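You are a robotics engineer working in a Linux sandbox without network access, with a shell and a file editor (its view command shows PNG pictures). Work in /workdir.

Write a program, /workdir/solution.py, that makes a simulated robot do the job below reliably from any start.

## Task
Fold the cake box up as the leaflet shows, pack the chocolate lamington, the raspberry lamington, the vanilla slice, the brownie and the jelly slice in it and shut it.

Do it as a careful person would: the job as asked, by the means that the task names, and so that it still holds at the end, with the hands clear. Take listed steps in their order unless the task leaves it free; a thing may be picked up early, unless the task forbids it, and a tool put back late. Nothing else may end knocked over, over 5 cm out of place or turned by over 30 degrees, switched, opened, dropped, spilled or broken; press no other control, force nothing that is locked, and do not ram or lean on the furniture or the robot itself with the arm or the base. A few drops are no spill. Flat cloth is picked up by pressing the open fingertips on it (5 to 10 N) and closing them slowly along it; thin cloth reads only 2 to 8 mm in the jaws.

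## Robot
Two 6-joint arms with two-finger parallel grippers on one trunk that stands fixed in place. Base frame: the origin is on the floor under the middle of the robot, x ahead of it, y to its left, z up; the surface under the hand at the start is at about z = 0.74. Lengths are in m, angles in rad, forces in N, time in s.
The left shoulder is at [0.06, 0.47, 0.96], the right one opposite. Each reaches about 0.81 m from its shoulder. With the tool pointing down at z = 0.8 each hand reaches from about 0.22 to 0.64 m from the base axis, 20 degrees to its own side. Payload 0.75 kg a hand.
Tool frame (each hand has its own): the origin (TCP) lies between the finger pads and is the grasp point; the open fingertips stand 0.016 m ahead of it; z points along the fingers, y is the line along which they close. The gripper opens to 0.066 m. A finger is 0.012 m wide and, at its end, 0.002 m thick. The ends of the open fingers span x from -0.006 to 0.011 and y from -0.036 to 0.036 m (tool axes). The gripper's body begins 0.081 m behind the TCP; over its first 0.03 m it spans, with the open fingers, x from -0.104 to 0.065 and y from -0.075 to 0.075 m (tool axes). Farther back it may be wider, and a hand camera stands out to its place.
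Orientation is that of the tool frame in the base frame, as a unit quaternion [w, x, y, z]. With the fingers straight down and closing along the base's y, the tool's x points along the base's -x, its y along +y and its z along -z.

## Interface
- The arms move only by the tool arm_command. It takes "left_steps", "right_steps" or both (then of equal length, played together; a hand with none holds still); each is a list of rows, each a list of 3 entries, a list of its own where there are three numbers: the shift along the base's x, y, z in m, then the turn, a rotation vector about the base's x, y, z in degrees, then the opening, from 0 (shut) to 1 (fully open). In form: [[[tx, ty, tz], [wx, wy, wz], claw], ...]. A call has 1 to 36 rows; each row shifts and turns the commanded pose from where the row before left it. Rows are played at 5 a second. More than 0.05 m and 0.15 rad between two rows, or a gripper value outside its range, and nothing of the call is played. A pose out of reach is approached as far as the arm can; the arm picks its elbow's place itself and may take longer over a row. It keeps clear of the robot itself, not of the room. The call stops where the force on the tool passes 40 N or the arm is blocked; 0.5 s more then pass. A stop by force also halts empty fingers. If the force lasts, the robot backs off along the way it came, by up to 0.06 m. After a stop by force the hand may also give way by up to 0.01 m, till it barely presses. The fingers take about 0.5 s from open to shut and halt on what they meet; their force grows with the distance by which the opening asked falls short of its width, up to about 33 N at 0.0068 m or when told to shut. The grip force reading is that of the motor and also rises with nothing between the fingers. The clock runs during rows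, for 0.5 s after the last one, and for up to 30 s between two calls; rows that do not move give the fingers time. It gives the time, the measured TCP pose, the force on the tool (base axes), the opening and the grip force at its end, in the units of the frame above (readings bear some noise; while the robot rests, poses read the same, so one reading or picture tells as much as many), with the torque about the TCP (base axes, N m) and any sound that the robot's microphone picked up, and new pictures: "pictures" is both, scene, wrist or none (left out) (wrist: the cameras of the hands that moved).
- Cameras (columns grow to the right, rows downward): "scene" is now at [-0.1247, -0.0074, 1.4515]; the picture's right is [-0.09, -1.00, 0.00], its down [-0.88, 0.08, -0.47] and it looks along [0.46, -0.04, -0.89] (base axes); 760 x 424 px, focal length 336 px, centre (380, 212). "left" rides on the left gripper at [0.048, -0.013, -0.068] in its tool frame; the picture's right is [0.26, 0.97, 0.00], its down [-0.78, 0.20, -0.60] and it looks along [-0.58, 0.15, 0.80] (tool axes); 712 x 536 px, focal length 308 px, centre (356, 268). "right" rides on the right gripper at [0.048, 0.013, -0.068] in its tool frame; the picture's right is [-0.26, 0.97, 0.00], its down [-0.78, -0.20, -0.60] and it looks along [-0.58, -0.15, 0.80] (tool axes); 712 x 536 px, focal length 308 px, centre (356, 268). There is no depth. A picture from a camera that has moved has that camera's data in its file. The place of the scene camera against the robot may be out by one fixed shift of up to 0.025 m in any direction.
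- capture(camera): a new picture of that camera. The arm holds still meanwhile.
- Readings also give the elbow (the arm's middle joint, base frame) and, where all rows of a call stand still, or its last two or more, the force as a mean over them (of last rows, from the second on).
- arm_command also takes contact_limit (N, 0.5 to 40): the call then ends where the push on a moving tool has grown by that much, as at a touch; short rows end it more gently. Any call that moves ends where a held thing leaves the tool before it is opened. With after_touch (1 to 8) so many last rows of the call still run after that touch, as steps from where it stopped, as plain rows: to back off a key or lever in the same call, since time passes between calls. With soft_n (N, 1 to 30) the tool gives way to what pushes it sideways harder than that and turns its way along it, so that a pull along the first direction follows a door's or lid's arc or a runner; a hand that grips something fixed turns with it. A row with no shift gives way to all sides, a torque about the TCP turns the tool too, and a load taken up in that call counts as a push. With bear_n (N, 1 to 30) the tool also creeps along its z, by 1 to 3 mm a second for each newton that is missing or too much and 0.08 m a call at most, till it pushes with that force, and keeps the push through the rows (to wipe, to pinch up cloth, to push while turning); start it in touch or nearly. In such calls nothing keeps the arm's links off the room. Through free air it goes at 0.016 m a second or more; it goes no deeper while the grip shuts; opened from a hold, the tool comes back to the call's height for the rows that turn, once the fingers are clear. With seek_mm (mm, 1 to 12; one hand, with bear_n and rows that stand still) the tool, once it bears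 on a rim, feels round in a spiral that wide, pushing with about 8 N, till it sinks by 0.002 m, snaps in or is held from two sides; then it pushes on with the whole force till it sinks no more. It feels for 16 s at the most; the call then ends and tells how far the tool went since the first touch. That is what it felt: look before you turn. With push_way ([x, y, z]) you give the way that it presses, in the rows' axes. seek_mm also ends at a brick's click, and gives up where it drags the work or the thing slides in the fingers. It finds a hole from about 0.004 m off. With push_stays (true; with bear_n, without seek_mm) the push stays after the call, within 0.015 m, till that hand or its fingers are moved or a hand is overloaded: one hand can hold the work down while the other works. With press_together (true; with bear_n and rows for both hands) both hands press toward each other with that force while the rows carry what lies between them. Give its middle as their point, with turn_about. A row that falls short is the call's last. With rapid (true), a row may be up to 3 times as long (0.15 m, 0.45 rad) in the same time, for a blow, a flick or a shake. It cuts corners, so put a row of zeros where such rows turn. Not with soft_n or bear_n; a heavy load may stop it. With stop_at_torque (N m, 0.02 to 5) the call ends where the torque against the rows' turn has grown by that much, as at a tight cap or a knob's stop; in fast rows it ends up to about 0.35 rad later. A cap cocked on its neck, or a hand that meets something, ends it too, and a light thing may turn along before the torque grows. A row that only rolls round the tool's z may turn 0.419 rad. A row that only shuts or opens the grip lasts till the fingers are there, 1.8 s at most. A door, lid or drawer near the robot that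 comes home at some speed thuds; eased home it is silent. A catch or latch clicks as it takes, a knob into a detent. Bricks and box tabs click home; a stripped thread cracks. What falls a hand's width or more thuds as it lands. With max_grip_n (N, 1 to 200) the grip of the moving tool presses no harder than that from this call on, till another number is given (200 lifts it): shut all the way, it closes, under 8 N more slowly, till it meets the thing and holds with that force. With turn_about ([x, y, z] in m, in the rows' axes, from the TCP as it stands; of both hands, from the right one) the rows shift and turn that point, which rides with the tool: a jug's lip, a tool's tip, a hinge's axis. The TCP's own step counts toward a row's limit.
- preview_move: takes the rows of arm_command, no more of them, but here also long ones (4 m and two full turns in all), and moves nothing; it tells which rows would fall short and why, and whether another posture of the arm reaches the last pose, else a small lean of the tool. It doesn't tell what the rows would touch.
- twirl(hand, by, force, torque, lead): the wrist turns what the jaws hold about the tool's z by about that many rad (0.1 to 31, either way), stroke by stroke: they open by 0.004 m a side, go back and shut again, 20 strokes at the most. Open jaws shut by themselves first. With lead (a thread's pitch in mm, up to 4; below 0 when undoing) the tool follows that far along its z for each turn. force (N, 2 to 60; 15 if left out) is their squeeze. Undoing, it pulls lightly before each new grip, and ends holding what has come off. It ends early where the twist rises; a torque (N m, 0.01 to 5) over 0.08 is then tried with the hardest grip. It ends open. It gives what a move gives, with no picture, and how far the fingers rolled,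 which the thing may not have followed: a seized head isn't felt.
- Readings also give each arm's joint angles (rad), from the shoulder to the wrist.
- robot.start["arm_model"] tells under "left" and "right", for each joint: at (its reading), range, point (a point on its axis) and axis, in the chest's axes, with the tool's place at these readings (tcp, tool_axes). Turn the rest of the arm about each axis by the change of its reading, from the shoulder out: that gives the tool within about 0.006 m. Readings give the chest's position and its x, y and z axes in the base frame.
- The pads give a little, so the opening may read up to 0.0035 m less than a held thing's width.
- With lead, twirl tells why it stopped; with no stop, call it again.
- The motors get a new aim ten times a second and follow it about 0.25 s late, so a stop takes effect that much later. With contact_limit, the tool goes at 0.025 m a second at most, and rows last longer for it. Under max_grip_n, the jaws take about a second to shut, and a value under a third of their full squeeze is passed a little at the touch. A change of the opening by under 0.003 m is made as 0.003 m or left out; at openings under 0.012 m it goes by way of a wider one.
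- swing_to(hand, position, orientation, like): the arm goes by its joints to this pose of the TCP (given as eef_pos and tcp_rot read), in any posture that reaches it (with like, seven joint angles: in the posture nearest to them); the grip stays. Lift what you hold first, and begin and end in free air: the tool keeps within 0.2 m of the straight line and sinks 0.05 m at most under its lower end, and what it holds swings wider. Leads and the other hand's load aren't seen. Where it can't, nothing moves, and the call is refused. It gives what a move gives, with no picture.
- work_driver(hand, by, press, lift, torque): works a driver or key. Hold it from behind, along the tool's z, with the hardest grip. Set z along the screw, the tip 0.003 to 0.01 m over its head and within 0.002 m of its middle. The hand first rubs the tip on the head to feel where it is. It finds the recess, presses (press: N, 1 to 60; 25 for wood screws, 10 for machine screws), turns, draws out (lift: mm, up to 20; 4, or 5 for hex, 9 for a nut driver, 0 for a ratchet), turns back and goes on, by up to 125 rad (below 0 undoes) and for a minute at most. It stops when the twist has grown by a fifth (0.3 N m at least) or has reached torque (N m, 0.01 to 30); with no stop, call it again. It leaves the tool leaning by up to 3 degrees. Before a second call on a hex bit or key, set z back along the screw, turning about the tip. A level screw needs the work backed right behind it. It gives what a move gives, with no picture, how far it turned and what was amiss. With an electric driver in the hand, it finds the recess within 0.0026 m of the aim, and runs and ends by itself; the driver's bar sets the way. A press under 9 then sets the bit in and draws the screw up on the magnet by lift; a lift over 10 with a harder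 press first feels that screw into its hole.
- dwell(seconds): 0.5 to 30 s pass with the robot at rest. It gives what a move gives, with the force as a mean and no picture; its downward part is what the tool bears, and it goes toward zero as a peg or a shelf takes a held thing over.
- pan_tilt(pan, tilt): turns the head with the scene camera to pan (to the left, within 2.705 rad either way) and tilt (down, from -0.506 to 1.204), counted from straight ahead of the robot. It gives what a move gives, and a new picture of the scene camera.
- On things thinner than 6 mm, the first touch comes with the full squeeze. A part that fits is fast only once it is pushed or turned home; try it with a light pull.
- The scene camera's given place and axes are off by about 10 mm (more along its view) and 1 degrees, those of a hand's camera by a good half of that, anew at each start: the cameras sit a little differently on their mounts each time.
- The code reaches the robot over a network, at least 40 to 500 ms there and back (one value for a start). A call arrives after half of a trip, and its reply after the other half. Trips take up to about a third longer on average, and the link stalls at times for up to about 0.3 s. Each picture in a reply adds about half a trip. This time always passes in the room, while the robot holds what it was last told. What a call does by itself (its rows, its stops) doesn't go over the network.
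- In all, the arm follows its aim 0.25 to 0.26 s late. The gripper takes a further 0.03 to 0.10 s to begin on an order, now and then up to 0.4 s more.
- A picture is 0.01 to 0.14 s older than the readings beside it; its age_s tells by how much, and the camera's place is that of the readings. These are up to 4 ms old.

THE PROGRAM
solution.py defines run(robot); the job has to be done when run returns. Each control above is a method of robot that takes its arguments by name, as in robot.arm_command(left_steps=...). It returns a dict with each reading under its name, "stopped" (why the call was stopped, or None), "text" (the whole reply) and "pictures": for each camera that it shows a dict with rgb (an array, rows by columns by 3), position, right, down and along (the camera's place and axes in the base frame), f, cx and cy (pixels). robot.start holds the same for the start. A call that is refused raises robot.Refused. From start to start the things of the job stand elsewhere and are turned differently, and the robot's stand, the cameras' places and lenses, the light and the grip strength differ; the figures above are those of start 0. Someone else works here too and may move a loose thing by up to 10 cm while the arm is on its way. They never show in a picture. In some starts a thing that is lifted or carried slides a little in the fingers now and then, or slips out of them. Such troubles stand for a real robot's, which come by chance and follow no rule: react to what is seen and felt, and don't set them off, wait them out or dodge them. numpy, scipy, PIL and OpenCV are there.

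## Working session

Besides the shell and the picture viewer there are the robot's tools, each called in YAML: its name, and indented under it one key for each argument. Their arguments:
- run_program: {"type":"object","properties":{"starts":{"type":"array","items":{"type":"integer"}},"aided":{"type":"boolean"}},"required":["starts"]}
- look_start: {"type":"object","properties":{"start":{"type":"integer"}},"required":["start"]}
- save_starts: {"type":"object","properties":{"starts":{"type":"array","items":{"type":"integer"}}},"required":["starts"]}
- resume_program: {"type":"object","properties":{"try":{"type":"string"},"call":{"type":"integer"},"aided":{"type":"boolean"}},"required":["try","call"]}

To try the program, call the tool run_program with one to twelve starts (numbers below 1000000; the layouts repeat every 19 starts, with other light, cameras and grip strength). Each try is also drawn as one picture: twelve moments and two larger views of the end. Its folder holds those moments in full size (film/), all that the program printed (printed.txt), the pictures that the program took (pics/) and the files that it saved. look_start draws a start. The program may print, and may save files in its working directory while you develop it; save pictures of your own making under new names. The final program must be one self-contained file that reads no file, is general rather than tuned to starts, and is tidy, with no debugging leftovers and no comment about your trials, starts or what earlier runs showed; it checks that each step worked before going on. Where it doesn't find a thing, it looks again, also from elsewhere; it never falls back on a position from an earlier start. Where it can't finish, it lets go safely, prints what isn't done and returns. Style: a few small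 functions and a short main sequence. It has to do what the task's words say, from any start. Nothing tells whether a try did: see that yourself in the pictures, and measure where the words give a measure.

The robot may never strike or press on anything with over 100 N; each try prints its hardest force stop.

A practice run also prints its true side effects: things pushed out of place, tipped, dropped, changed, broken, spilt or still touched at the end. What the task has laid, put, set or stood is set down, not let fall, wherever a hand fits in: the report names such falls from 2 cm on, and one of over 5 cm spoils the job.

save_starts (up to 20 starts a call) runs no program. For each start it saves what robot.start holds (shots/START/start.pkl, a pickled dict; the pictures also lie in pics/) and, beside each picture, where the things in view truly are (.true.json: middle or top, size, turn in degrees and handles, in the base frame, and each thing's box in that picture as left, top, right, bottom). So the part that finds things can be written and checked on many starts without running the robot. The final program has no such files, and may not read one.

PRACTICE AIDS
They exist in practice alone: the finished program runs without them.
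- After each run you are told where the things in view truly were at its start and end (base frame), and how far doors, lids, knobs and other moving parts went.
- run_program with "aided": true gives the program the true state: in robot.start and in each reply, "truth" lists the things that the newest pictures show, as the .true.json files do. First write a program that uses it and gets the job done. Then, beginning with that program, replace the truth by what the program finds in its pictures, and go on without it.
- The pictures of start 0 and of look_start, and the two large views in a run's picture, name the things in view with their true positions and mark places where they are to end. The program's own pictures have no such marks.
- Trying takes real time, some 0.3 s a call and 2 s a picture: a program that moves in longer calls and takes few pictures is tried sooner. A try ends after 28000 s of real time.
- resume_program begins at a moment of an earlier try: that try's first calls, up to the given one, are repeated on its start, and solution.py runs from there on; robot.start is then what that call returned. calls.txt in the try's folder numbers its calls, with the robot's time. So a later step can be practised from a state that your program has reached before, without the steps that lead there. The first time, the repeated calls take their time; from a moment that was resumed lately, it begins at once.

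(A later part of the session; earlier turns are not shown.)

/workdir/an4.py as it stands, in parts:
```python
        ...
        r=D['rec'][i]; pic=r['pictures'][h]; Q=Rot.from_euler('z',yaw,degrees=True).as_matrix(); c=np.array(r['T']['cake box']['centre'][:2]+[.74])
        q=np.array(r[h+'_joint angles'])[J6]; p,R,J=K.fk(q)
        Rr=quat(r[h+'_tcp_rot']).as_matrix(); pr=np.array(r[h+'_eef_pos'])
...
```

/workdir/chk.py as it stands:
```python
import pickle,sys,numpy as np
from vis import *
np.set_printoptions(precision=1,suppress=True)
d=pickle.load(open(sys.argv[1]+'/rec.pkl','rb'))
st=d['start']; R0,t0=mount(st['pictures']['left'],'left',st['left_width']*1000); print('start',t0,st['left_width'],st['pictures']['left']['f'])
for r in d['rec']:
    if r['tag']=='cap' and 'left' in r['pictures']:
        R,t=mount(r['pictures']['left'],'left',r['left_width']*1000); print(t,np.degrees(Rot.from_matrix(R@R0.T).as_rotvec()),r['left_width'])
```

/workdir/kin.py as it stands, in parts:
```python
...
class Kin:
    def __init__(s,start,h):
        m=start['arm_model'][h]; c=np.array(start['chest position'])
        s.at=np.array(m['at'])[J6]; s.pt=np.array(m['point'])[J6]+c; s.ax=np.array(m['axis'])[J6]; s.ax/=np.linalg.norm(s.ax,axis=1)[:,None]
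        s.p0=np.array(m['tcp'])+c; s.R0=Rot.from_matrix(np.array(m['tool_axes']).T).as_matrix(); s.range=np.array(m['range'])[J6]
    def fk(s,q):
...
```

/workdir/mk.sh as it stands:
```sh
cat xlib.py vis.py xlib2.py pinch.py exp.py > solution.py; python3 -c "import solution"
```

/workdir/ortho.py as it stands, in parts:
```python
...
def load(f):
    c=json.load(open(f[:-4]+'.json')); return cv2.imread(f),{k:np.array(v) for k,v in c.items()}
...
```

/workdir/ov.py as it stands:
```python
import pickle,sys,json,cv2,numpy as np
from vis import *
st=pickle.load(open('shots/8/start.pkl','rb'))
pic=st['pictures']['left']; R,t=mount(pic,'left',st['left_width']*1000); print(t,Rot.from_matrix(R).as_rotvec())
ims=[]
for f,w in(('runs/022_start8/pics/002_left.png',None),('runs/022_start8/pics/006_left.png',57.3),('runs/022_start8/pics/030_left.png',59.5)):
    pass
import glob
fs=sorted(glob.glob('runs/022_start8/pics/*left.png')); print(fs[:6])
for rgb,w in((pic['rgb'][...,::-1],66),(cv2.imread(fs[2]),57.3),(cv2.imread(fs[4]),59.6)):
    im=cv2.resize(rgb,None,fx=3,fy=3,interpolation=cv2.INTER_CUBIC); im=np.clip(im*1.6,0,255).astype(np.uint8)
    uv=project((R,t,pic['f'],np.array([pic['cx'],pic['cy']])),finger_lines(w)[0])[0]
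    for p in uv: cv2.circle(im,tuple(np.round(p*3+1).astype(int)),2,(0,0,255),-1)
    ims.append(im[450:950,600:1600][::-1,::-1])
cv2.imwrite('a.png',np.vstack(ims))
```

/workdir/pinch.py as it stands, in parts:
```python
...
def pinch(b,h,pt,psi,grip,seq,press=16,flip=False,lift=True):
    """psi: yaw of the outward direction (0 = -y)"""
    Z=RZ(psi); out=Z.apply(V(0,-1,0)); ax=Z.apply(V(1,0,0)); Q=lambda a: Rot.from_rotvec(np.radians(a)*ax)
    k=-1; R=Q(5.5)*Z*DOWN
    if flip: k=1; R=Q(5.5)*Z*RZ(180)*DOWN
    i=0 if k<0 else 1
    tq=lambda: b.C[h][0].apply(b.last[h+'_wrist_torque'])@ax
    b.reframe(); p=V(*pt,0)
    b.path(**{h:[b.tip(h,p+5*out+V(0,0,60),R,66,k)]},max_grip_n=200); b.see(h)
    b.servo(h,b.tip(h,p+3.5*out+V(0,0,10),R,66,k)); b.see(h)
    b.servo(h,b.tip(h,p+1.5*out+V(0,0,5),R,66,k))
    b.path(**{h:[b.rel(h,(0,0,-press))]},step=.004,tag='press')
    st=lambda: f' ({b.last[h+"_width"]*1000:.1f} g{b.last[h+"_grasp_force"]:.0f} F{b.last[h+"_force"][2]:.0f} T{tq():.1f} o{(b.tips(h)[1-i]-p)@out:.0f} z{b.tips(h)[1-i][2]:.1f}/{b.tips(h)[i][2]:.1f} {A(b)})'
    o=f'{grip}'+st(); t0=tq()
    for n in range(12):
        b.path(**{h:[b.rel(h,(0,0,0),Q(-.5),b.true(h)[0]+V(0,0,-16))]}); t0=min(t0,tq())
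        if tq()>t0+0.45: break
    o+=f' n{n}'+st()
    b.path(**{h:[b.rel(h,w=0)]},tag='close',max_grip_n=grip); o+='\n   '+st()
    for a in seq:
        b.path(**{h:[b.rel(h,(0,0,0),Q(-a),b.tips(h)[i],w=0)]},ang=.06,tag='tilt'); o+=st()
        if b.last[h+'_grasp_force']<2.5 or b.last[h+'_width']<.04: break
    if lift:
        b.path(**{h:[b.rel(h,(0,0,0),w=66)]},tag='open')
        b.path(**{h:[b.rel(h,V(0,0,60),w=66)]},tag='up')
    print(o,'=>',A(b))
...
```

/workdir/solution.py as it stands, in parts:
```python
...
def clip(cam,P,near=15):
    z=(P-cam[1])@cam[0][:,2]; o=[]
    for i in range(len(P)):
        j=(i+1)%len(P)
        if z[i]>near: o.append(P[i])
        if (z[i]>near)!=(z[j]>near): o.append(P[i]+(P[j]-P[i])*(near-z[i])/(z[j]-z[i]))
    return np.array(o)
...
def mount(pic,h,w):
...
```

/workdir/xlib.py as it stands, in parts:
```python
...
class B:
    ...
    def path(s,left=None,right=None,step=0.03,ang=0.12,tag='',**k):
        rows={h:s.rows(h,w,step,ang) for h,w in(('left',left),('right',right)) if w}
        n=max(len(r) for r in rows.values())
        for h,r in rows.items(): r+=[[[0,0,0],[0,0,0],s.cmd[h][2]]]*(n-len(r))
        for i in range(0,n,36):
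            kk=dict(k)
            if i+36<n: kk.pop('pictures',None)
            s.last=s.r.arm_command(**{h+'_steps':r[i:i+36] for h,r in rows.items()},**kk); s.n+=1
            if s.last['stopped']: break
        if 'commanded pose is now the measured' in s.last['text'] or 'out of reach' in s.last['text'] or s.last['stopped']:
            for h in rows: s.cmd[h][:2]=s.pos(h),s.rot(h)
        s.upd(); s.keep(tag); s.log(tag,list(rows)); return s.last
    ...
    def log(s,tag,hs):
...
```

View /workdir/a.png

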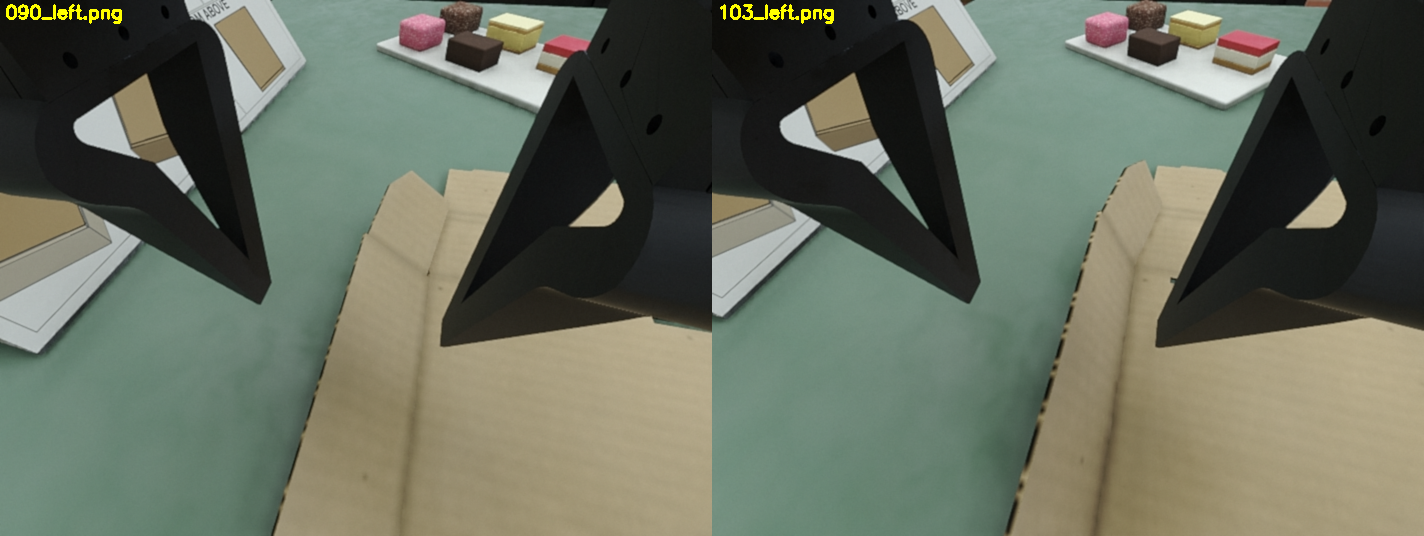

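```bash
cd /workdir; mkdir -p old; mv an?.py parts.py rect.py show_starts.py tipfit.py ov.py chk.py m0.png m1.png flat_raw.png b.png fits.pkl old/; cp xlib.py xlib2.py pinch.py exp.py mk.sh old/
cat > c1_geo.py <<'E'
"""Folds the cake box, packs the five cakes and shuts the lid.

Lengths are in mm and angles in degrees. World: the robot's base axes, with z = 0 on the table.
Box frame: origin under the middle of the base, x toward the right side, y toward the lid.
"""
import cv2
import numpy as np
from scipy.ndimage import map_coordinates
from scipy.optimize import least_squares
from scipy.spatial.transform import Rotation

TABLE_Z = 0.74
X, Y, Z = np.eye(3)


class Failed(Exception):
    """A step that did not work, even when tried again."""


# ---------------------------------------------------------------- geometry

def pose(R=np.eye(3), p=(0, 0, 0)):
    T = np.eye(4)
    T[:3, :3], T[:3, 3] = R, p
    return T


def shift(x=0., y=0., z=0.):
    return pose(p=(x, y, z))


def turn(axis, degrees=1., about=(0, 0, 0)):
    R = Rotation.from_rotvec(np.radians(degrees) * np.asarray(axis, float)).as_matrix()
    return pose(R, about - R @ about)


def carry(T, points):
    return np.asarray(points, float) @ T[:3, :3].T + T[:3, 3]


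def gap(A, B):
    """Shift and turn (rotation vector) that lead from pose A to pose B."""
    return np.r_[B[:3, 3] - A[:3, 3], Rotation.from_matrix(B[:3, :3] @ A[:3, :3].T).as_rotvec(degrees=True)]


def nudge(T, d):
    """Pose T shifted by d[:3] and turned by d[3:] about its own origin."""
    return shift(*d[:3]) @ turn(d[3:], about=T[:3, 3]) @ T


def sin(degrees):
    return np.sin(np.radians(degrees))


def cos(degrees):
    return np.cos(np.radians(degrees))


def heading(v):
    return np.degrees(np.arctan2(v[1], v[0]))


inv, norm = np.linalg.inv, np.linalg.norm
DOWN = turn(Y, 180)
TIPS = shift(4, 0, 16)      # from the TCP to the point between the fingertips


# ---------------------------------------------------------------- the card blank

def rectangle(x0, x1, y0, y1):
    return [(x0, y0), (x1, y0), (x1, y1), (x0, y1)]


def mirrored(outline, sx=-1, sy=1):
    return [(sx * x, sy * y) for x, y in outline][::sx * sy]


SIDE = rectangle(91.5, 144.5, -93, 93)
EAR = [(94, -93), (94, -152), (131, -152), (143, -134), (143, -93)]
WING = [(87, 153), (97, 157), (108, 166), (119, 182), (129, 204), (129, 310), (87, 327)]
INNER = [(32, -205.7), (34, -208.7), (66, -208.7), (68, -205.7), (86.5, -205.7), (88.5, -156.5)]
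# panel: (parent, a point of its crease, the way it sticks out, outline), all as the blank lies flat
PANELS = {
    'base': (None, (0, 0), 0, rectangle(-91.5, 91.5, -96.5, 96.5)),
    'right side': ('base', (91.5, 0), 0, SIDE),
    'left side': ('base', (-91.5, 0), 180, mirrored(SIDE)),
    'right front ear': ('right side', (118.5, -93), -90, EAR),
    'left front ear': ('left side', (-118.5, -93), -90, mirrored(EAR)),
    'right back ear': ('right side', (118.5, 93), 90, mirrored(EAR, 1, -1)),
    'left back ear': ('left side', (-118.5, 93), 90, mirrored(EAR, -1, -1)),
    'front wall': ('base', (0, -96.5), -90, rectangle(-91.5, 91.5, -149.5, -96.5)),
    'wall top': ('front wall', (0, -149.5), -90, rectangle(-88.5, 88.5, -156.5, -149.5)),
    'inner wall': ('wall top', (0, -156.5), -90, INNER + mirrored(INNER)),
    'back wall': ('base', (0, 96.5), 90, rectangle(-91.5, 91.5, 96.5, 150)),
    'lid': ('back wall', (0, 150), 90, rectangle(-87, 87, 150, 333)),
    'lid flap': ('lid', (0, 333), 90, [(78, 333), (67, 377), (-67, 377), (-78, 333)]),
    'right lid wing': ('lid', (87, 257), 0, WING),
    'left lid wing': ('lid', (-87, 257), 180, mirrored(WING)),
}
NAMES = list(PANELS)
CREASES = NAMES[1:]


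def flat_hinge(name):
    """Frame on a crease of the flat blank: x out along the panel, z up."""
    _, point, way, _ = PANELS[name]
    return shift(*point) @ turn(Z, way)


def panel_frames(box, angles):
    """For each panel, the pose that takes its flat outline (mid-thickness at z = 0) into the world."""
    frames = {'base': box @ shift(z=1.5)}
    for name, angle in zip(CREASES, angles):
        H = flat_hinge(name)
        frames[name] = frames[PANELS[name][0]] @ turn(H[:3, 1], -angle, H[:3, 3])
    return frames


def hangs_on(name, crease):
    return name is not None and (name == crease or hangs_on(PANELS[name][0], crease))


def edge_samples(step=5):
    """Points along the upper and lower edges of all panels: panel number, place, direction."""
    rows = []
    for i, name in enumerate(NAMES):
        P = np.array(PANELS[name][3], float)
        for a, b in zip(P, np.roll(P, -1, 0)):
            n = int(norm(b - a) // step)
            rows += [(i, *(a + (j + .5) / n * (b - a)), z, *(b - a) / norm(b - a), 0)
                     for j in range(n) for z in (-1.5, 1.5)]
    rows = np.array(rows)
    return rows[:, 0].astype(int), rows[:, 1:4], rows[:, 4:]


EDGE_PANEL, EDGE_POINT, EDGE_WAY = edge_samples()
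MOVES_WITH = np.array([[hangs_on(name, crease) for crease in CREASES] for name in NAMES])


def set_after(angle):
    """Where a crease comes to rest after it was bent to this angle."""
    return max(0., .6 * (angle - 15))

E
cat > c2_pic.py <<'E'

# ---------------------------------------------------------------- pictures

class Picture:
    """A camera's picture, with maps of what is table, card and robot."""

    def __init__(self, data):
        self.f, self.centre = data['f'], np.array([data['cx'], data['cy']]) - .5
        axes = Rotation.from_matrix(np.c_[data['right'], data['down'], data['along']]).as_matrix()
        self.given = pose(axes, 1000 * (np.array(data['position']) - TABLE_Z * Z))
        self.rgb = cv2.GaussianBlur(data['rgb'].astype(np.float32), (0, 0), .7) + 1
        self.grey = self.rgb.mean(2)
        self.red, self.warm = (np.log(self.rgb[..., i] / self.rgb[..., i + 1]) for i in (0, 1))
        table = (self.red < -.06) & (self.warm > 0) & (self.grey > 50)
        card = (abs(self.red - .19) < .16) & (abs(self.warm - .33) < .18) & (self.grey > 80)
        green, brown, self.light = (np.median(image[where]) if where.sum() > 300 else usual for image, where, usual in
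                                    ((self.red, table, -.17), (self.red, card, .13), (self.grey, card, 150)))
        dim = self.grey < .42 * self.light
        size = np.ones((5, 5) if self.f > 0 and len(dim) < 500 else (15, 15), np.uint8)
        self.dark = cv2.dilate(cv2.morphologyEx(dim.astype(np.uint8), cv2.MORPH_OPEN, size), np.ones((5, 5))) > 0
        self.card = np.clip(2 * (self.red - green) / (brown - green) - 1, -1, 1)      # 1 card, -1 table, 0 neither
        self.card[(self.card > 0) & (self.warm < .13)] = 0
        self.card[dim] = .7
        self.card[self.dark] = 0

    def project(self, camera, points):
        d = (points - camera[:3, 3]) @ camera[:3, :3]
        return self.centre + self.f * d[..., :2] / np.maximum(d[..., 2:], 1), d[..., 2]

    def on_plane(self, camera, pixels, z=0.):
        rays = np.c_[(np.asarray(pixels) - self.centre) / self.f, np.ones(len(pixels))] @ camera[:3, :3].T
        return camera[:3, 3] + rays * ((z - camera[2, 3]) / rays[:, 2:])

    def fill(self, mask, camera, corners, value=1):
        """Draws a flat polygon, cut off where it passes behind the camera."""
        depth, kept = (corners - camera[:3, 3]) @ camera[:3, 2] - 15, []
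        for i in range(len(corners)):
            if (depth[i - 1] > 0) != (depth[i] > 0):
                kept.append(corners[i] + (corners[i - 1] - corners[i]) * depth[i] / (depth[i] - depth[i - 1]))
            if depth[i] > 0:
                kept.append(corners[i])
        if kept:
            cv2.fillPoly(mask, [np.round(16 * self.project(camera, np.array(kept))[0]).astype(np.int32)], value, shift=4)

    def silhouette(self, camera, frames):
        mask = np.zeros(self.grey.shape, np.uint8)
        for name, T in frames.items():
            outline = np.array(PANELS[name][3], float)
            for z in (-1.5, 0, 1.5):
                self.fill(mask, camera, carry(T, np.c_[outline, np.full(len(outline), z)]))
        return mask

    def outline_points(self, camera, frames):
        """The model's edge points on its silhouette: panel, place, pixel and outward normal in the picture."""
        T = np.array([frames[name] for name in NAMES])[EDGE_PANEL]
        P = np.einsum('nij,nj->ni', T[:, :3, :3], EDGE_POINT) + T[:, :3, 3]
        uv, depth = self.project(camera, P)
        along = self.project(camera, P + .5 * np.einsum('nij,nj->ni', T[:, :3, :3], EDGE_WAY))[0] - uv
        n = along[:, ::-1] * [1, -1] / (norm(along, axis=1)[:, None] + 1e-9)
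        mask = self.silhouette(camera, frames)
        ahead, behind = (sample(mask, uv + k * n, 0) for k in (1.2, -1.2))
        n[ahead > behind] *= -1
        keep = ((ahead != behind) & (depth > 20) & (sample(mask, uv + 4 * n, 0) == 0)
                & (uv > 3).all(1) & (uv < np.array(mask.shape[::-1]) - 4).all(1))
        return EDGE_PANEL[keep], P[keep], uv[keep], n[keep]

    def find_edges(self, uv, n, reach):
        """How far along n the card really ends, and whether such an edge shows at all."""
        w = max(3, reach // 4)
        s = np.arange(-reach - w, reach + w + 1)
        sums = np.c_[np.zeros(len(uv)), np.cumsum(sample(self.card, uv[:, None] + s[:, None] * n[:, None]), 1)]
        i = np.arange(w, len(s) - w)
        inside, outside = (sums[:, i] - sums[:, i - w]) / w, (sums[:, i + 1] - sums[:, i + 1 + w]) / w
        clear = np.minimum(inside, outside) > .4
        best = (np.where(clear, inside + outside, -2) - .2 * abs(s[i]) / reach).argmax(1)
        r, k = np.arange(len(uv)), i[best]
        return s[k] + (sums[r, k + 3] - sums[r, k - 2]) / 2, clear[r, best]


def sample(image, pixels, order=1):
    return map_coordinates(image, [pixels[..., 1], pixels[..., 0]], order=order, mode='nearest')


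def finger_edges(width):
    """Points on the fingers' outlines (frame between the fingertips), their direction, and the way into the finger."""
    rows = []
    for s in (1, -1):
        near, far = np.array([4.9, s * width / 2, 0]), np.array([-4.8, s * width / 2, 0])
        outer, up_far, up_near = near + s * 2.45 * Y, np.array([-.352, s * .095, -1]), np.array([.213, s * .4, -1])
        for a, b, inward, n in ((near - 2 * X, far + 2 * X, -Z, 6), (far + 3 * up_far, far + 40 * up_far, X, 10),
                                (outer + 3 * up_near, outer + 22 * up_near, -X, 10)):
            rows += [(a + u * (b - a), (b - a) / norm(b - a), inward) for u in np.linspace(0, 1, n)]
    return [np.array(column) for column in zip(*rows)]


def camera_mount(picture, given, width):
    """The hand camera's pose against the fingertips, from how the open fingers show in its picture."""
    P, way, inward = finger_edges(width)

    def outline(camera, moved=0):
        uv, along, into = (picture.project(camera, P - moved + .1 * d)[0] for d in (0, way, inward))
        n = (along - uv)[..., ::-1] * [1, -1]
        return uv, -n / norm(n, axis=-1, keepdims=True) * np.sign(((into - uv) * n).sum(-1, keepdims=True))

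    grid = np.stack(np.meshgrid(*[np.arange(-18, 19, 2.)] * 3), -1).reshape(-1, 1, 3)
    uv, n = outline(given, grid)
    soft = cv2.GaussianBlur(np.clip(picture.grey, 60, 100), (0, 0), 3)
    d = np.r_[grid[(sample(soft, uv + 6 * n) - sample(soft, uv - 6 * n)).sum(1).argmax(), 0], 0, 0, 0]
    for reach in (10, 4):
        uv, n = outline(nudge(given, d))
        line = uv[:, None] + np.arange(-reach, reach + .1, .25)[:, None] * n[:, None]
        step = sample(picture.grey, line + n[:, None]) - sample(picture.grey, line - n[:, None])
        edge, seen = line[np.arange(len(uv)), step.argmax(1)], step.max(1) > 15
        d = least_squares(lambda d: np.r_[((outline(nudge(given, d))[0] - edge) * n).sum(1) * seen, d[:3] / 12, d[3:] / .5],
                          d, loss='soft_l1').x
    return nudge(given, d)

E
cat > c3_rig.py <<'E'

# ---------------------------------------------------------------- the arms

class Arm:
    """Kinematics of one arm. Its poses are those of the point between the fingertips."""
    JOINTS = [0, 1, 3, 4, 5, 6]

    def __init__(self, start, hand):
        model, chest = start['arm_model'][hand], 1000 * (np.array(start['chest position']) - TABLE_Z * Z)
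        self.at, self.range = (np.degrees(model[key])[self.JOINTS] for key in ('at', 'range'))
        self.points = 1000 * np.array(model['point'])[self.JOINTS] + chest
        self.axes = np.array(model['axis'])[self.JOINTS]
        self.axes /= norm(self.axes, axis=1)[:, None]
        tool = Rotation.from_matrix(np.transpose(model['tool_axes'])).as_matrix()
        self.home = pose(tool, 1000 * np.array(model['tcp']) + chest) @ TIPS
        self.shoulder = self.points[1]

    def forward(self, q):
        """The pose at these joint angles, and how it shifts and turns with each degree of each joint."""
        T, axes, points = np.eye(4), [], []
        for axis, point, angle in zip(self.axes, self.points, q - self.at):
            axes.append(T[:3, :3] @ axis)
            points.append(carry(T, point))
            T = T @ turn(axis, angle, point)
        T = T @ self.home
        return T, np.c_[np.radians(np.cross(axes, T[:3, 3] - np.array(points))), axes].T

    def inverse(self, goal, q):
        """Joint angles near q for this pose; where it is out of reach, for one close to it."""
        weight = np.array([1, 1, 1, 1.5, 1.5, 1.5])
        for _ in range(40):
            T, J = self.forward(q)
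            J, e = J * weight[:, None], gap(T, goal) * weight
            step = np.linalg.solve(J.T @ J + (.002 + 1e-3 * e @ e) * np.eye(6), J.T @ e)
            q = q + step / max(1, abs(step).max() / 20)
            if abs(step).max() < .005:
                break
        return q

    def posture(self, goal):
        """The elbow-up joint angles for a pose, with the wrist rolled as little as may be."""
        way = heading(goal[:3, 3] - self.shoulder)
        roll = (heading(-goal[:3, 0] + goal[:3, 2] * goal[2, 0] / (goal[2, 2] - 1)) - way + 180) % 360 - 180
        return self.inverse(goal, np.array([-way, -10, 100, 0, 75, roll]))


# ---------------------------------------------------------------- what is known, and how it is kept up to date

# Places in the state: each arm's joint offsets and what is left of its error where it now is,
# the error of the scene camera, the box's pose (x, y, z, roll, pitch, yaw) and its crease angles.
OFFSET = {'left': slice(0, 6), 'right': slice(6, 12)}
LOCAL = {'left': slice(12, 18), 'right': slice(18, 24), 'scene': slice(24, 30)}
BOX, ANGLES, STATE = slice(30, 36), slice(36, 50), 50
LOCAL_SPREAD = np.array([2, 2, 2.5, .5, .5, .5])


class Rig:
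    """The robot together with a Kalman filter over its own errors and the state of the box."""

    def __init__(self, robot):
        self.robot, self.now = robot, dict(robot.start)
        self.arms = {hand: Arm(robot.start, hand) for hand in OFFSET}
        self.x = np.zeros(STATE)
        self.P = np.diag(np.r_[[2.5] * 12, LOCAL_SPREAD, LOCAL_SPREAD, [15] * 3, [1.2] * 3, [.05] * 20] ** 2)
        self.aim = {hand: self.reading(hand) for hand in OFFSET}        # where the motors were told to go
        self.trim = {hand: np.zeros(6) for hand in OFFSET}              # what the aim needs on top to get there
        self.jaws = {hand: 66. for hand in OFFSET}
        self.mount = {}

    # readings

    def joints(self, hand):
        return np.degrees(self.now[hand + '_joint angles'])[Arm.JOINTS]

    def reading(self, hand):
        return self.arms[hand].forward(self.joints(hand))[0]

    def tool(self, hand, x=None):
        x = self.x if x is None else x
        return nudge(self.arms[hand].forward(self.joints(hand) + x[OFFSET[hand]])[0], x[LOCAL[hand]])

    def width(self, hand):
        return 1000 * self.now[hand + '_width']

    def squeeze(self, hand):
        return self.now[hand + '_grasp_force']

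    def force(self, hand):
        return np.array(self.now[hand + '_force'])

    # the box

    def box(self, x=None):
        p = (self.x if x is None else x)[BOX]
        return shift(*p[:3]) @ turn(Z, p[5]) @ turn(Y, p[4]) @ turn(X, p[3])

    def frames(self, x=None):
        return panel_frames(self.box(x), (self.x if x is None else x)[ANGLES])

    def hinge(self, name):
        return self.frames()[PANELS[name][0]] @ flat_hinge(name)

    def angle(self, name):
        return self.x[ANGLES][CREASES.index(name)]

    def forget(self, i, value, spread):
        self.P[i, :] = self.P[:, i] = 0
        self.x[i], self.P[i, i] = value, spread ** 2

    def expect(self, name, angle, spread):
        self.forget(ANGLES.start + CREASES.index(name), angle, spread)

    def disturbed(self, mm=8., degrees=3., moved=np.eye(4)):
        """The box has been handled: moved on the table as given, and by about so much more."""
        T = moved @ self.box()
        self.x[BOX][[0, 1, 5]] = T[0, 3], T[1, 3], heading(T[:3, 0])
        self.P[BOX, BOX] += np.diag([mm, mm, 0, 0, 0, degrees]) ** 2

    # looking

    def capture(self, camera):
        reply = self.robot.capture(camera=camera)
        self.now.update(reply)
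        picture = Picture(reply['pictures'][camera])
        picture.name = camera
        if camera != 'scene' and camera not in self.mount:
            self.mount[camera] = camera_mount(picture, inv(self.reading(camera)) @ picture.given, self.width(camera))
        return picture

    def camera(self, picture, x=None):
        x = self.x if x is None else x
        if picture.name == 'scene':
            return nudge(picture.given, x[LOCAL['scene']])
        return self.tool(picture.name, x) @ self.mount[picture.name]

    def sensitivity(self, picture, x, panels, P, n):
        """How many pixels each model point moves along n for a unit of each state."""
        camera, frames, name = self.camera(picture, x), self.frames(x), picture.name
        d = (P - camera[:3, 3]) @ camera[:3, :3]
        G = picture.f / d[:, 2:] * np.c_[n, -(n * d[:, :2]).sum(1) / d[:, 2]] @ camera[:3, :3].T

        def rigid(centre):
            return np.c_[G, np.radians(np.cross(P - centre, G))]

        J = np.zeros((len(P), STATE))
        J[:, LOCAL[name]] = -rigid((camera if name == 'scene' else self.tool(name, x))[:3, 3])
        if name != 'scene':
            J[:, OFFSET[name]] = J[:, LOCAL[name]] @ self.arms[name].forward(self.joints(name))[1]
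        J[:, BOX] = rigid(x[BOX][:3])
        J[:, BOX][:, 3:] = J[:, BOX][:, 3:] @ turn(Z, x[BOX][5])[:3, :3]
        for i, crease in enumerate(CREASES):
            H = frames[crease] @ flat_hinge(crease)
            J[:, ANGLES.start + i] = -rigid(H[:3, 3])[:, 3:] @ H[:3, 1] * MOVES_WITH[panels, i]
        return J

    def fit(self, picture, x, reaches=(40, 25, 25, 15, 10, 6, 4, 4)):
        """Fits the model's outline to the picture, beginning at state x. Gives state, covariance and a score."""
        prior = inv(self.P)
        information = prior
        for reach in reaches:
            panels, P, uv, n = picture.outline_points(self.camera(picture, x), self.frames(x))
            offset, seen = picture.find_edges(uv, n, reach)
            J, offset = self.sensitivity(picture, x, panels[seen], P[seen], n[seen]), offset[seen]
            step, spread = np.zeros(STATE), max(1, reach / 6)
            for _ in range(6):
                weight = .15 / (spread ** 2 + (offset - J @ step) ** 2)
                information = prior + J.T @ (J * weight[:, None])
                step = np.linalg.solve(information, J.T @ (weight * offset) - prior @ (x - self.x))
            x = x + step
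        return x, inv(information), self.agreement(picture, x)

    def agreement(self, picture, x):
        """Share of the picture's card and table near the model's outline that is as the model has it."""
        mask = picture.silhouette(self.camera(picture, x), self.frames(x))
        near = cv2.dilate(mask, np.ones((25, 25))) > 0
        band = near & (cv2.erode(mask, np.ones((25, 25))) == 0)
        wrong = np.maximum(0, picture.card * (1 - 2. * mask))[near].sum()
        return 1 - wrong / (abs(picture.card[band]).sum() + 1)

    def look(self, camera):
        picture = self.capture(camera)
        self.x, self.P, self.score = self.fit(picture, self.x)
        return picture

    # moving

    def target(self, hand, goal, q):
        """The pose that the motors must read for the fingertips to be at goal, and their angles there."""
        arm, offset = self.arms[hand], self.x[OFFSET[hand]]
        q = arm.inverse(nudge(goal, -self.x[LOCAL[hand]]), q + offset) - offset
        return arm.forward(q)[0], q

    def rows(self, hand, way, mm, degrees):
        """Rows for arm_command that lead through (pose as read, opening) waypoints."""
        rows = []
        for T, jaws in way:
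            T = nudge(T, self.trim[hand])
            d = gap(self.aim[hand], T)
            n = int(max(norm(d[:3]) / mm, norm(d[3:]) / degrees) - .01) + 1
            for i in range(n):
                step = gap(*(nudge(self.aim[hand], d * j / n) @ inv(TIPS) for j in (i, i + 1)))
                opening = self.jaws[hand] + (jaws - self.jaws[hand]) * (i + 1) / n
                rows.append([list(step[:3] / 1000), list(step[3:]), float(np.clip(opening / 66, 0, 1))])
            self.aim[hand], self.jaws[hand] = T, jaws
        return rows

    def play(self, ways, mm=10., degrees=4., **options):
        """Moves one or both hands through waypoints as read. Tells whether they got through unhindered."""
        rows = {hand: self.rows(hand, way, mm, degrees) for hand, way in ways.items()}
        count, before = max(map(len, rows.values())), {hand: self.joints(hand) for hand in ways}
        for hand in rows:
            rows[hand] += [[[0, 0, 0], [0, 0, 0], rows[hand][-1][2]]] * (count - len(rows[hand]))
        for i in range(0, count, 36):
            self.now.update(self.robot.arm_command(**{h + '_steps': r[i:i + 36] for h, r in rows.items()}, **options))
            hindered = bool(self.now['stopped']) or 'out of reach' in self.now['text']
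            if hindered:
                break
        for hand in ways:
            if hindered:
                self.aim[hand], self.trim[hand] = self.reading(hand), np.zeros(6)
            kept, i = np.exp(-norm(self.joints(hand) - before[hand]) / 60), LOCAL[hand]
            self.x[i] *= kept
            self.P[i, :] *= kept
            self.P[:, i] *= kept
            self.P[i, i] += np.diag((1.02 - kept ** 2) * LOCAL_SPREAD ** 2)
        return not hindered

    def as_read(self, hand, way):
        q, result = self.joints(hand), []
        for goal, jaws in way:
            T, q = self.target(hand, goal, q)
            result.append((T, jaws))
        return result

    def move(self, hand, *way, **options):
        """Moves a hand through (pose, opening) waypoints."""
        return self.play({hand: self.as_read(hand, way)}, **options)

    def grip(self, hand, jaws, newtons=200):
        self.jaws[hand] = jaws
        self.play({hand: [(nudge(self.aim[hand], -self.trim[hand]), jaws)]}, max_grip_n=newtons)

    def settle(self, hand, goal, jaws, tolerance=1., tries=3):
        """Goes to a pose in free air and corrects what the soft joints fall short of it."""
        self.move(hand, (goal, jaws), mm=15)
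        for _ in range(tries):
            error = gap(self.tool(hand), goal)
            if norm(error[:3]) < tolerance and norm(error[3:]) < tolerance:
                break
            self.trim[hand] = np.clip(self.trim[hand] + error, -15, 15)
            self.move(hand, (goal, jaws))
        return norm(gap(self.tool(hand), goal)[:3]) < 5

    def travel(self, hand, goal, jaws=66., height=110.):
        """Goes to a pose by way of a safe height, turning the joints evenly."""
        arm, here = self.arms[hand], self.tool(hand)
        up, over = (shift(z=max(0, height - T[2, 3])) @ T for T in (here, goal))
        first, q0 = self.target(hand, up, self.joints(hand))
        q1 = self.target(hand, over, arm.posture(over))[1]
        way = [(first, self.jaws[hand])]
        for u in np.linspace(0, 1, int(abs(q1 - q0).max() // 7) + 2)[1:]:
            T = arm.forward(q0 + u * (q1 - q0))[0]
            T[:3, 3] = first[:3, 3] + u * (arm.forward(q1)[0] - first)[:3, 3]
            way.append((T, jaws))
        self.trim[hand] *= [0, 0, 1, 0, 0, 0]
        return self.play({hand: way + [(self.target(hand, goal, q1)[0], jaws)]}, 35, 8, max_grip_n=200)

E
cat > dev.py <<'E'

# ================================================================ development only
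import pickle, base64, time
np.set_printoptions(precision=1, suppress=True, linewidth=200)
SHORT = dict(zip(CREASES, 'RS LS RFE LFE RBE LBE FW WT IW BW LID FL RW LW'.split()))
KEEP = ('x', 'P', 'aim', 'trim', 'jaws', 'mount')


class Spy:
    def __init__(s, robot, n0, T):
        s.r, s.n, s.T, s.start, s.Refused, s.log, s.rig = robot, n0, T, robot.start, robot.Refused, {}, None
        s.take(robot.start)

    def take(s, r):
        for t in r.get('truth', []): s.T[t['name']] = t

    def __getattr__(s, name):
        def call(**k):
            if s.rig: s.rig.snap()
            r = getattr(s.r, name)(**k); s.n += 1; s.take(r)
            for l in r['text'].split('\n'):
                if l.strip() and not l.startswith(('time_s', 'left_', 'right_', 'chest', 'head pan', 'left joints allow', 'right joints allow', 'stops so far', 'picture')):
                    print(f'  [{s.n}] {l[:150]}')
            return r
        return call


class Dev(Rig):
    def __init__(s, robot, pin=True):
        st = pickle.loads(base64.b64decode(RESUME)) if RESUME else None
        spy = Spy(robot, st['n'] if st else 0, st['T'] if st else {})
        s.pin, s.looks, s.score = pin, [], 0
        if st:
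            spy.start = {**st['now'], **robot.start, 'arm_model': st['now']['arm_model'], 'chest position': st['now']['chest position']}
        super().__init__(spy); spy.rig = s; s.spy = spy
        if st: s.__dict__.update(st['state'])

    def snap(s):
        extra = {k: v for k, v in s.__dict__.items() if k in KEEP or k in getattr(Rig, 'MORE', ())}
        now = {k: v for k, v in s.now.items() if k not in ('pictures', 'truth', 'text')}
        now.update({k: s.spy.start[k] for k in ('arm_model', 'chest position')})
        s.spy.log[s.spy.n] = pickle.dumps(dict(n=s.spy.n, T=s.spy.T, now=now, state=extra))

    def play(s, *a, **k):
        s.snap(); keep = s.spy.rig; s.spy.rig = None
        try: return super().play(*a, **k)
        finally: s.spy.rig = keep

    def truth(s):
        T = s.spy.T; b = T['cake box']
        return np.r_[1000 * (np.array(b['centre']) - [0, 0, .7415]), b['yaw']], np.array([T.get('cake box ' + c, {'now': 0})['now'] for c in CREASES])

    def A(s):
        return ' '.join(f'{SHORT[c]}={a:.0f}' for c, a in zip(CREASES, s.truth()[1]) if abs(a) > 1.5)

    def st(s, hand, F=None, k=0):
        F = s.box() if F is None else F; p = carry(inv(F) @ s.tool(hand), [0, k * s.width(hand) / 2, 0]); f = F[:3, :3].T @ s.force(hand)
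        b = s.truth()[0]; d = carry(inv(s.box()), b[:3])
        return (f' [{s.spy.n}]({p[0]:.0f},{p[1]:.0f},{p[2]:.0f} w{s.width(hand):.0f} g{s.squeeze(hand):.0f} F{f[0]:.0f},{f[1]:.0f},{f[2]:.0f}'
                f' b{d[0]:.0f},{d[1]:.0f},{b[2]:.0f} y{b[3] - s.x[BOX][5]:.0f} {s.A()})')

    def capture(s, camera):
        p = super().capture(camera)
        s.looks.append(dict(n=s.spy.n, camera=camera, x=s.x.copy(), P=s.P.copy(), mount=dict(s.mount), now={k: v for k, v in s.now.items() if k not in ('text', 'truth')}, T=dict(s.spy.T)))
        s.looks[-1]['now']['pictures'] = {camera: s.now['pictures'][camera]}
        return p

    def use_truth(s):
        b, a = s.truth()
        for i, v, sp in zip((0, 1, 5), b[[0, 1, 3]], (6, 6, 2)): s.forget(BOX.start + i, v, sp)
        for c, v in zip(CREASES, a): s.expect(c, v, .5)

    def look(s, camera, *a, **k):
        if not s.pin:
            p = super().look(camera, *a, **k)
        else:
            p = s.capture(camera)
            b, a = s.truth()
            if abs(b[:2] - s.x[BOX][:2]).max() > 25 or abs(b[3] - s.x[BOX][5]) > 8: s.use_truth()
            for c, v in zip(CREASES, a): s.expect(c, v, .5)
            s.x, s.P, s.score = s.fit(p, s.x)
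        im = np.ascontiguousarray(np.clip(p.rgb[..., ::-1], 0, 255).astype(np.uint8)); cam = s.camera(p)
        for name, T in s.frames().items():
            O = np.array(PANELS[name][3], float); O = carry(T, np.c_[O, np.zeros(len(O))])
            for a_, b_ in zip(O, np.roll(O, -1, 0)):
                uv, z = p.project(cam, np.linspace(a_, b_, 12)); uv = uv[z > 15]
                if len(uv) > 1: cv2.polylines(im, [np.round(uv * 16).astype(np.int32)], False, (255, 0, 255), 1, cv2.LINE_AA, shift=4)
        cv2.imwrite(f'see_{s.spy.n:03d}_{camera}.jpg', im)
        return p

    def done(s):
        s.snap(); pickle.dump(s.spy.log, open('states.pkl', 'wb')); pickle.dump((s.spy.start['arm_model'], s.looks), open('looks.pkl', 'wb'))


def run(robot):
    rig = Dev(robot)
    try: trial(rig)
    except Failed as e: print('FAILED', e)
    finally: rig.done()

E
cat > mk.py <<'E'
# usage: mk.py [run call]   builds solution.py for experiments (optionally with the state of an earlier try)
import sys,glob,pickle,base64
st=''
if len(sys.argv)>2:
    d=glob.glob(f'runs/{int(sys.argv[1]):03d}_*')[0]; st=base64.b64encode(pickle.load(open(d+'/states.pkl','rb'))[int(sys.argv[2])]).decode(); print(d)
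s=''.join(open(f).read() for f in sorted(glob.glob('c[0-9]_*.py')))
open('solution.py','w').write(s+f'\nRESUME={st!r}\n'+open('dev.py').read()+open('exp.py').read())
import solution
E
cat > exp.py <<'E'
def trial(rig):
    rig.use_truth()
    for h,views in(('left',[((-60,-60,120),0,0,0),((40,-40,90),-90,-30,0),((-80,40,90),-90,30,0),((0,-120,90),0,0,30),((60,120,110),60,0,0),((110,-130,30),0,0,0),((-100,-130,30),-90,0,0),((90,0,40),-90,-45,0)]),):
        for p,yaw,ly,lx in views:
            goal=rig.box()@shift(*p)@turn(Y,ly)@turn(X,-lx)@turn(Z,yaw)@DOWN
            rig.travel(h,goal); T0=rig.tool(h); rig.look(h)
            print(gap(T0,rig.tool(h)),gap(goal,rig.tool(h)),rig.x[OFFSET[h]],rig.x[LOCAL[h]],round(rig.score,2))
    for p,lean in(((-30,-190,90),35),((-60,-150,100),55),((0,-220,70),20)):
        h='right'; p=carry(rig.box(),p); goal=shift(*p)@turn(Z,heading(p-rig.arms[h].shoulder))@turn(Y,-lean)@DOWN
        rig.travel(h,goal); T0=rig.tool(h); rig.look(h)
        print(gap(T0,rig.tool(h)),gap(goal,rig.tool(h)),rig.x[OFFSET[h]],rig.x[LOCAL[h]],round(rig.score,2))
    print(rig.x[BOX],rig.truth()[0],[m[:3,3] for m in rig.mount.values()])
E
python3 mk.py; cat > t1.py <<'E'
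import pickle,time
from solution import *
st=pickle.load(open('shots/10/start.pkl','rb'))
class R: start=st
r=Rig(R)
for h in OFFSET:
    print(r.reading(h)@inv(TIPS),st[h+'_eef_pos'])
    a=r.arms[h]; 
    for yaw in(-90,0,90):
        g=shift(400,300 if h=='left' else -100,20)@turn(Y,-30)@turn(Z,yaw)@DOWN
        t=time.time();q=a.posture(g);print(q,gap(a.forward(q)[0],g),time.time()-t)
    p=Picture(st['pictures'][h]); t=time.time(); m=camera_mount(p,inv(r.reading(h))@p.given,66); print((TIPS@m)[:3,3],time.time()-t)
E
python3 t1.py
```

```text
[[ -1.    0.   -0.  388.7]
 [  0.    1.    0.  250.5]
 [  0.    0.   -1.  300.5]
 [  0.    0.    0.    1. ]] [0.3886, 0.2504, 1.0405]
[ 36.9  21.  134.  -89.2  17.5  32.1] [-0.  0. -0. -0. -0. -0.] 0.005259513854980469
[ 35.8  20.6 133.9 -88.7  17.  120.5] [-0.  0. -0. -0. -0. -0.] 0.0042629241943359375
[ 35.6  20.5 135.  -92.5  16.9 214.3] [-0.  0. -0. -0. -0. -0.] 0.004702568054199219
[ 53.7 -15.6 -80.3] 0.16463565826416016
[[ -1.   -0.   -0.  273.8]
 [ -0.    1.   -0.  -92.7]
 [  0.   -0.   -1.  318.4]
 [  0.    0.    0.    1. ]] [0.273, -0.0926, 1.0581]
[  57.6   36.7   99.9  -46.5   35.6 -175.7] [-0. -0. -0.  0. -0. -0.] 0.0053119659423828125
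[ 57.6  37.1  98.4 134.6 -36.3 -87. ] [ 0.  0.  0. -0.  0. -0.] 0.0064640045166015625
[ 58.2  37.6  98.  -45.5  36.6   3.6] [-0. -0. -0.  0. -0. -0.] 0.005164384841918945
[ 45.2   9.5 -60.3] 0.13142728805541992
```

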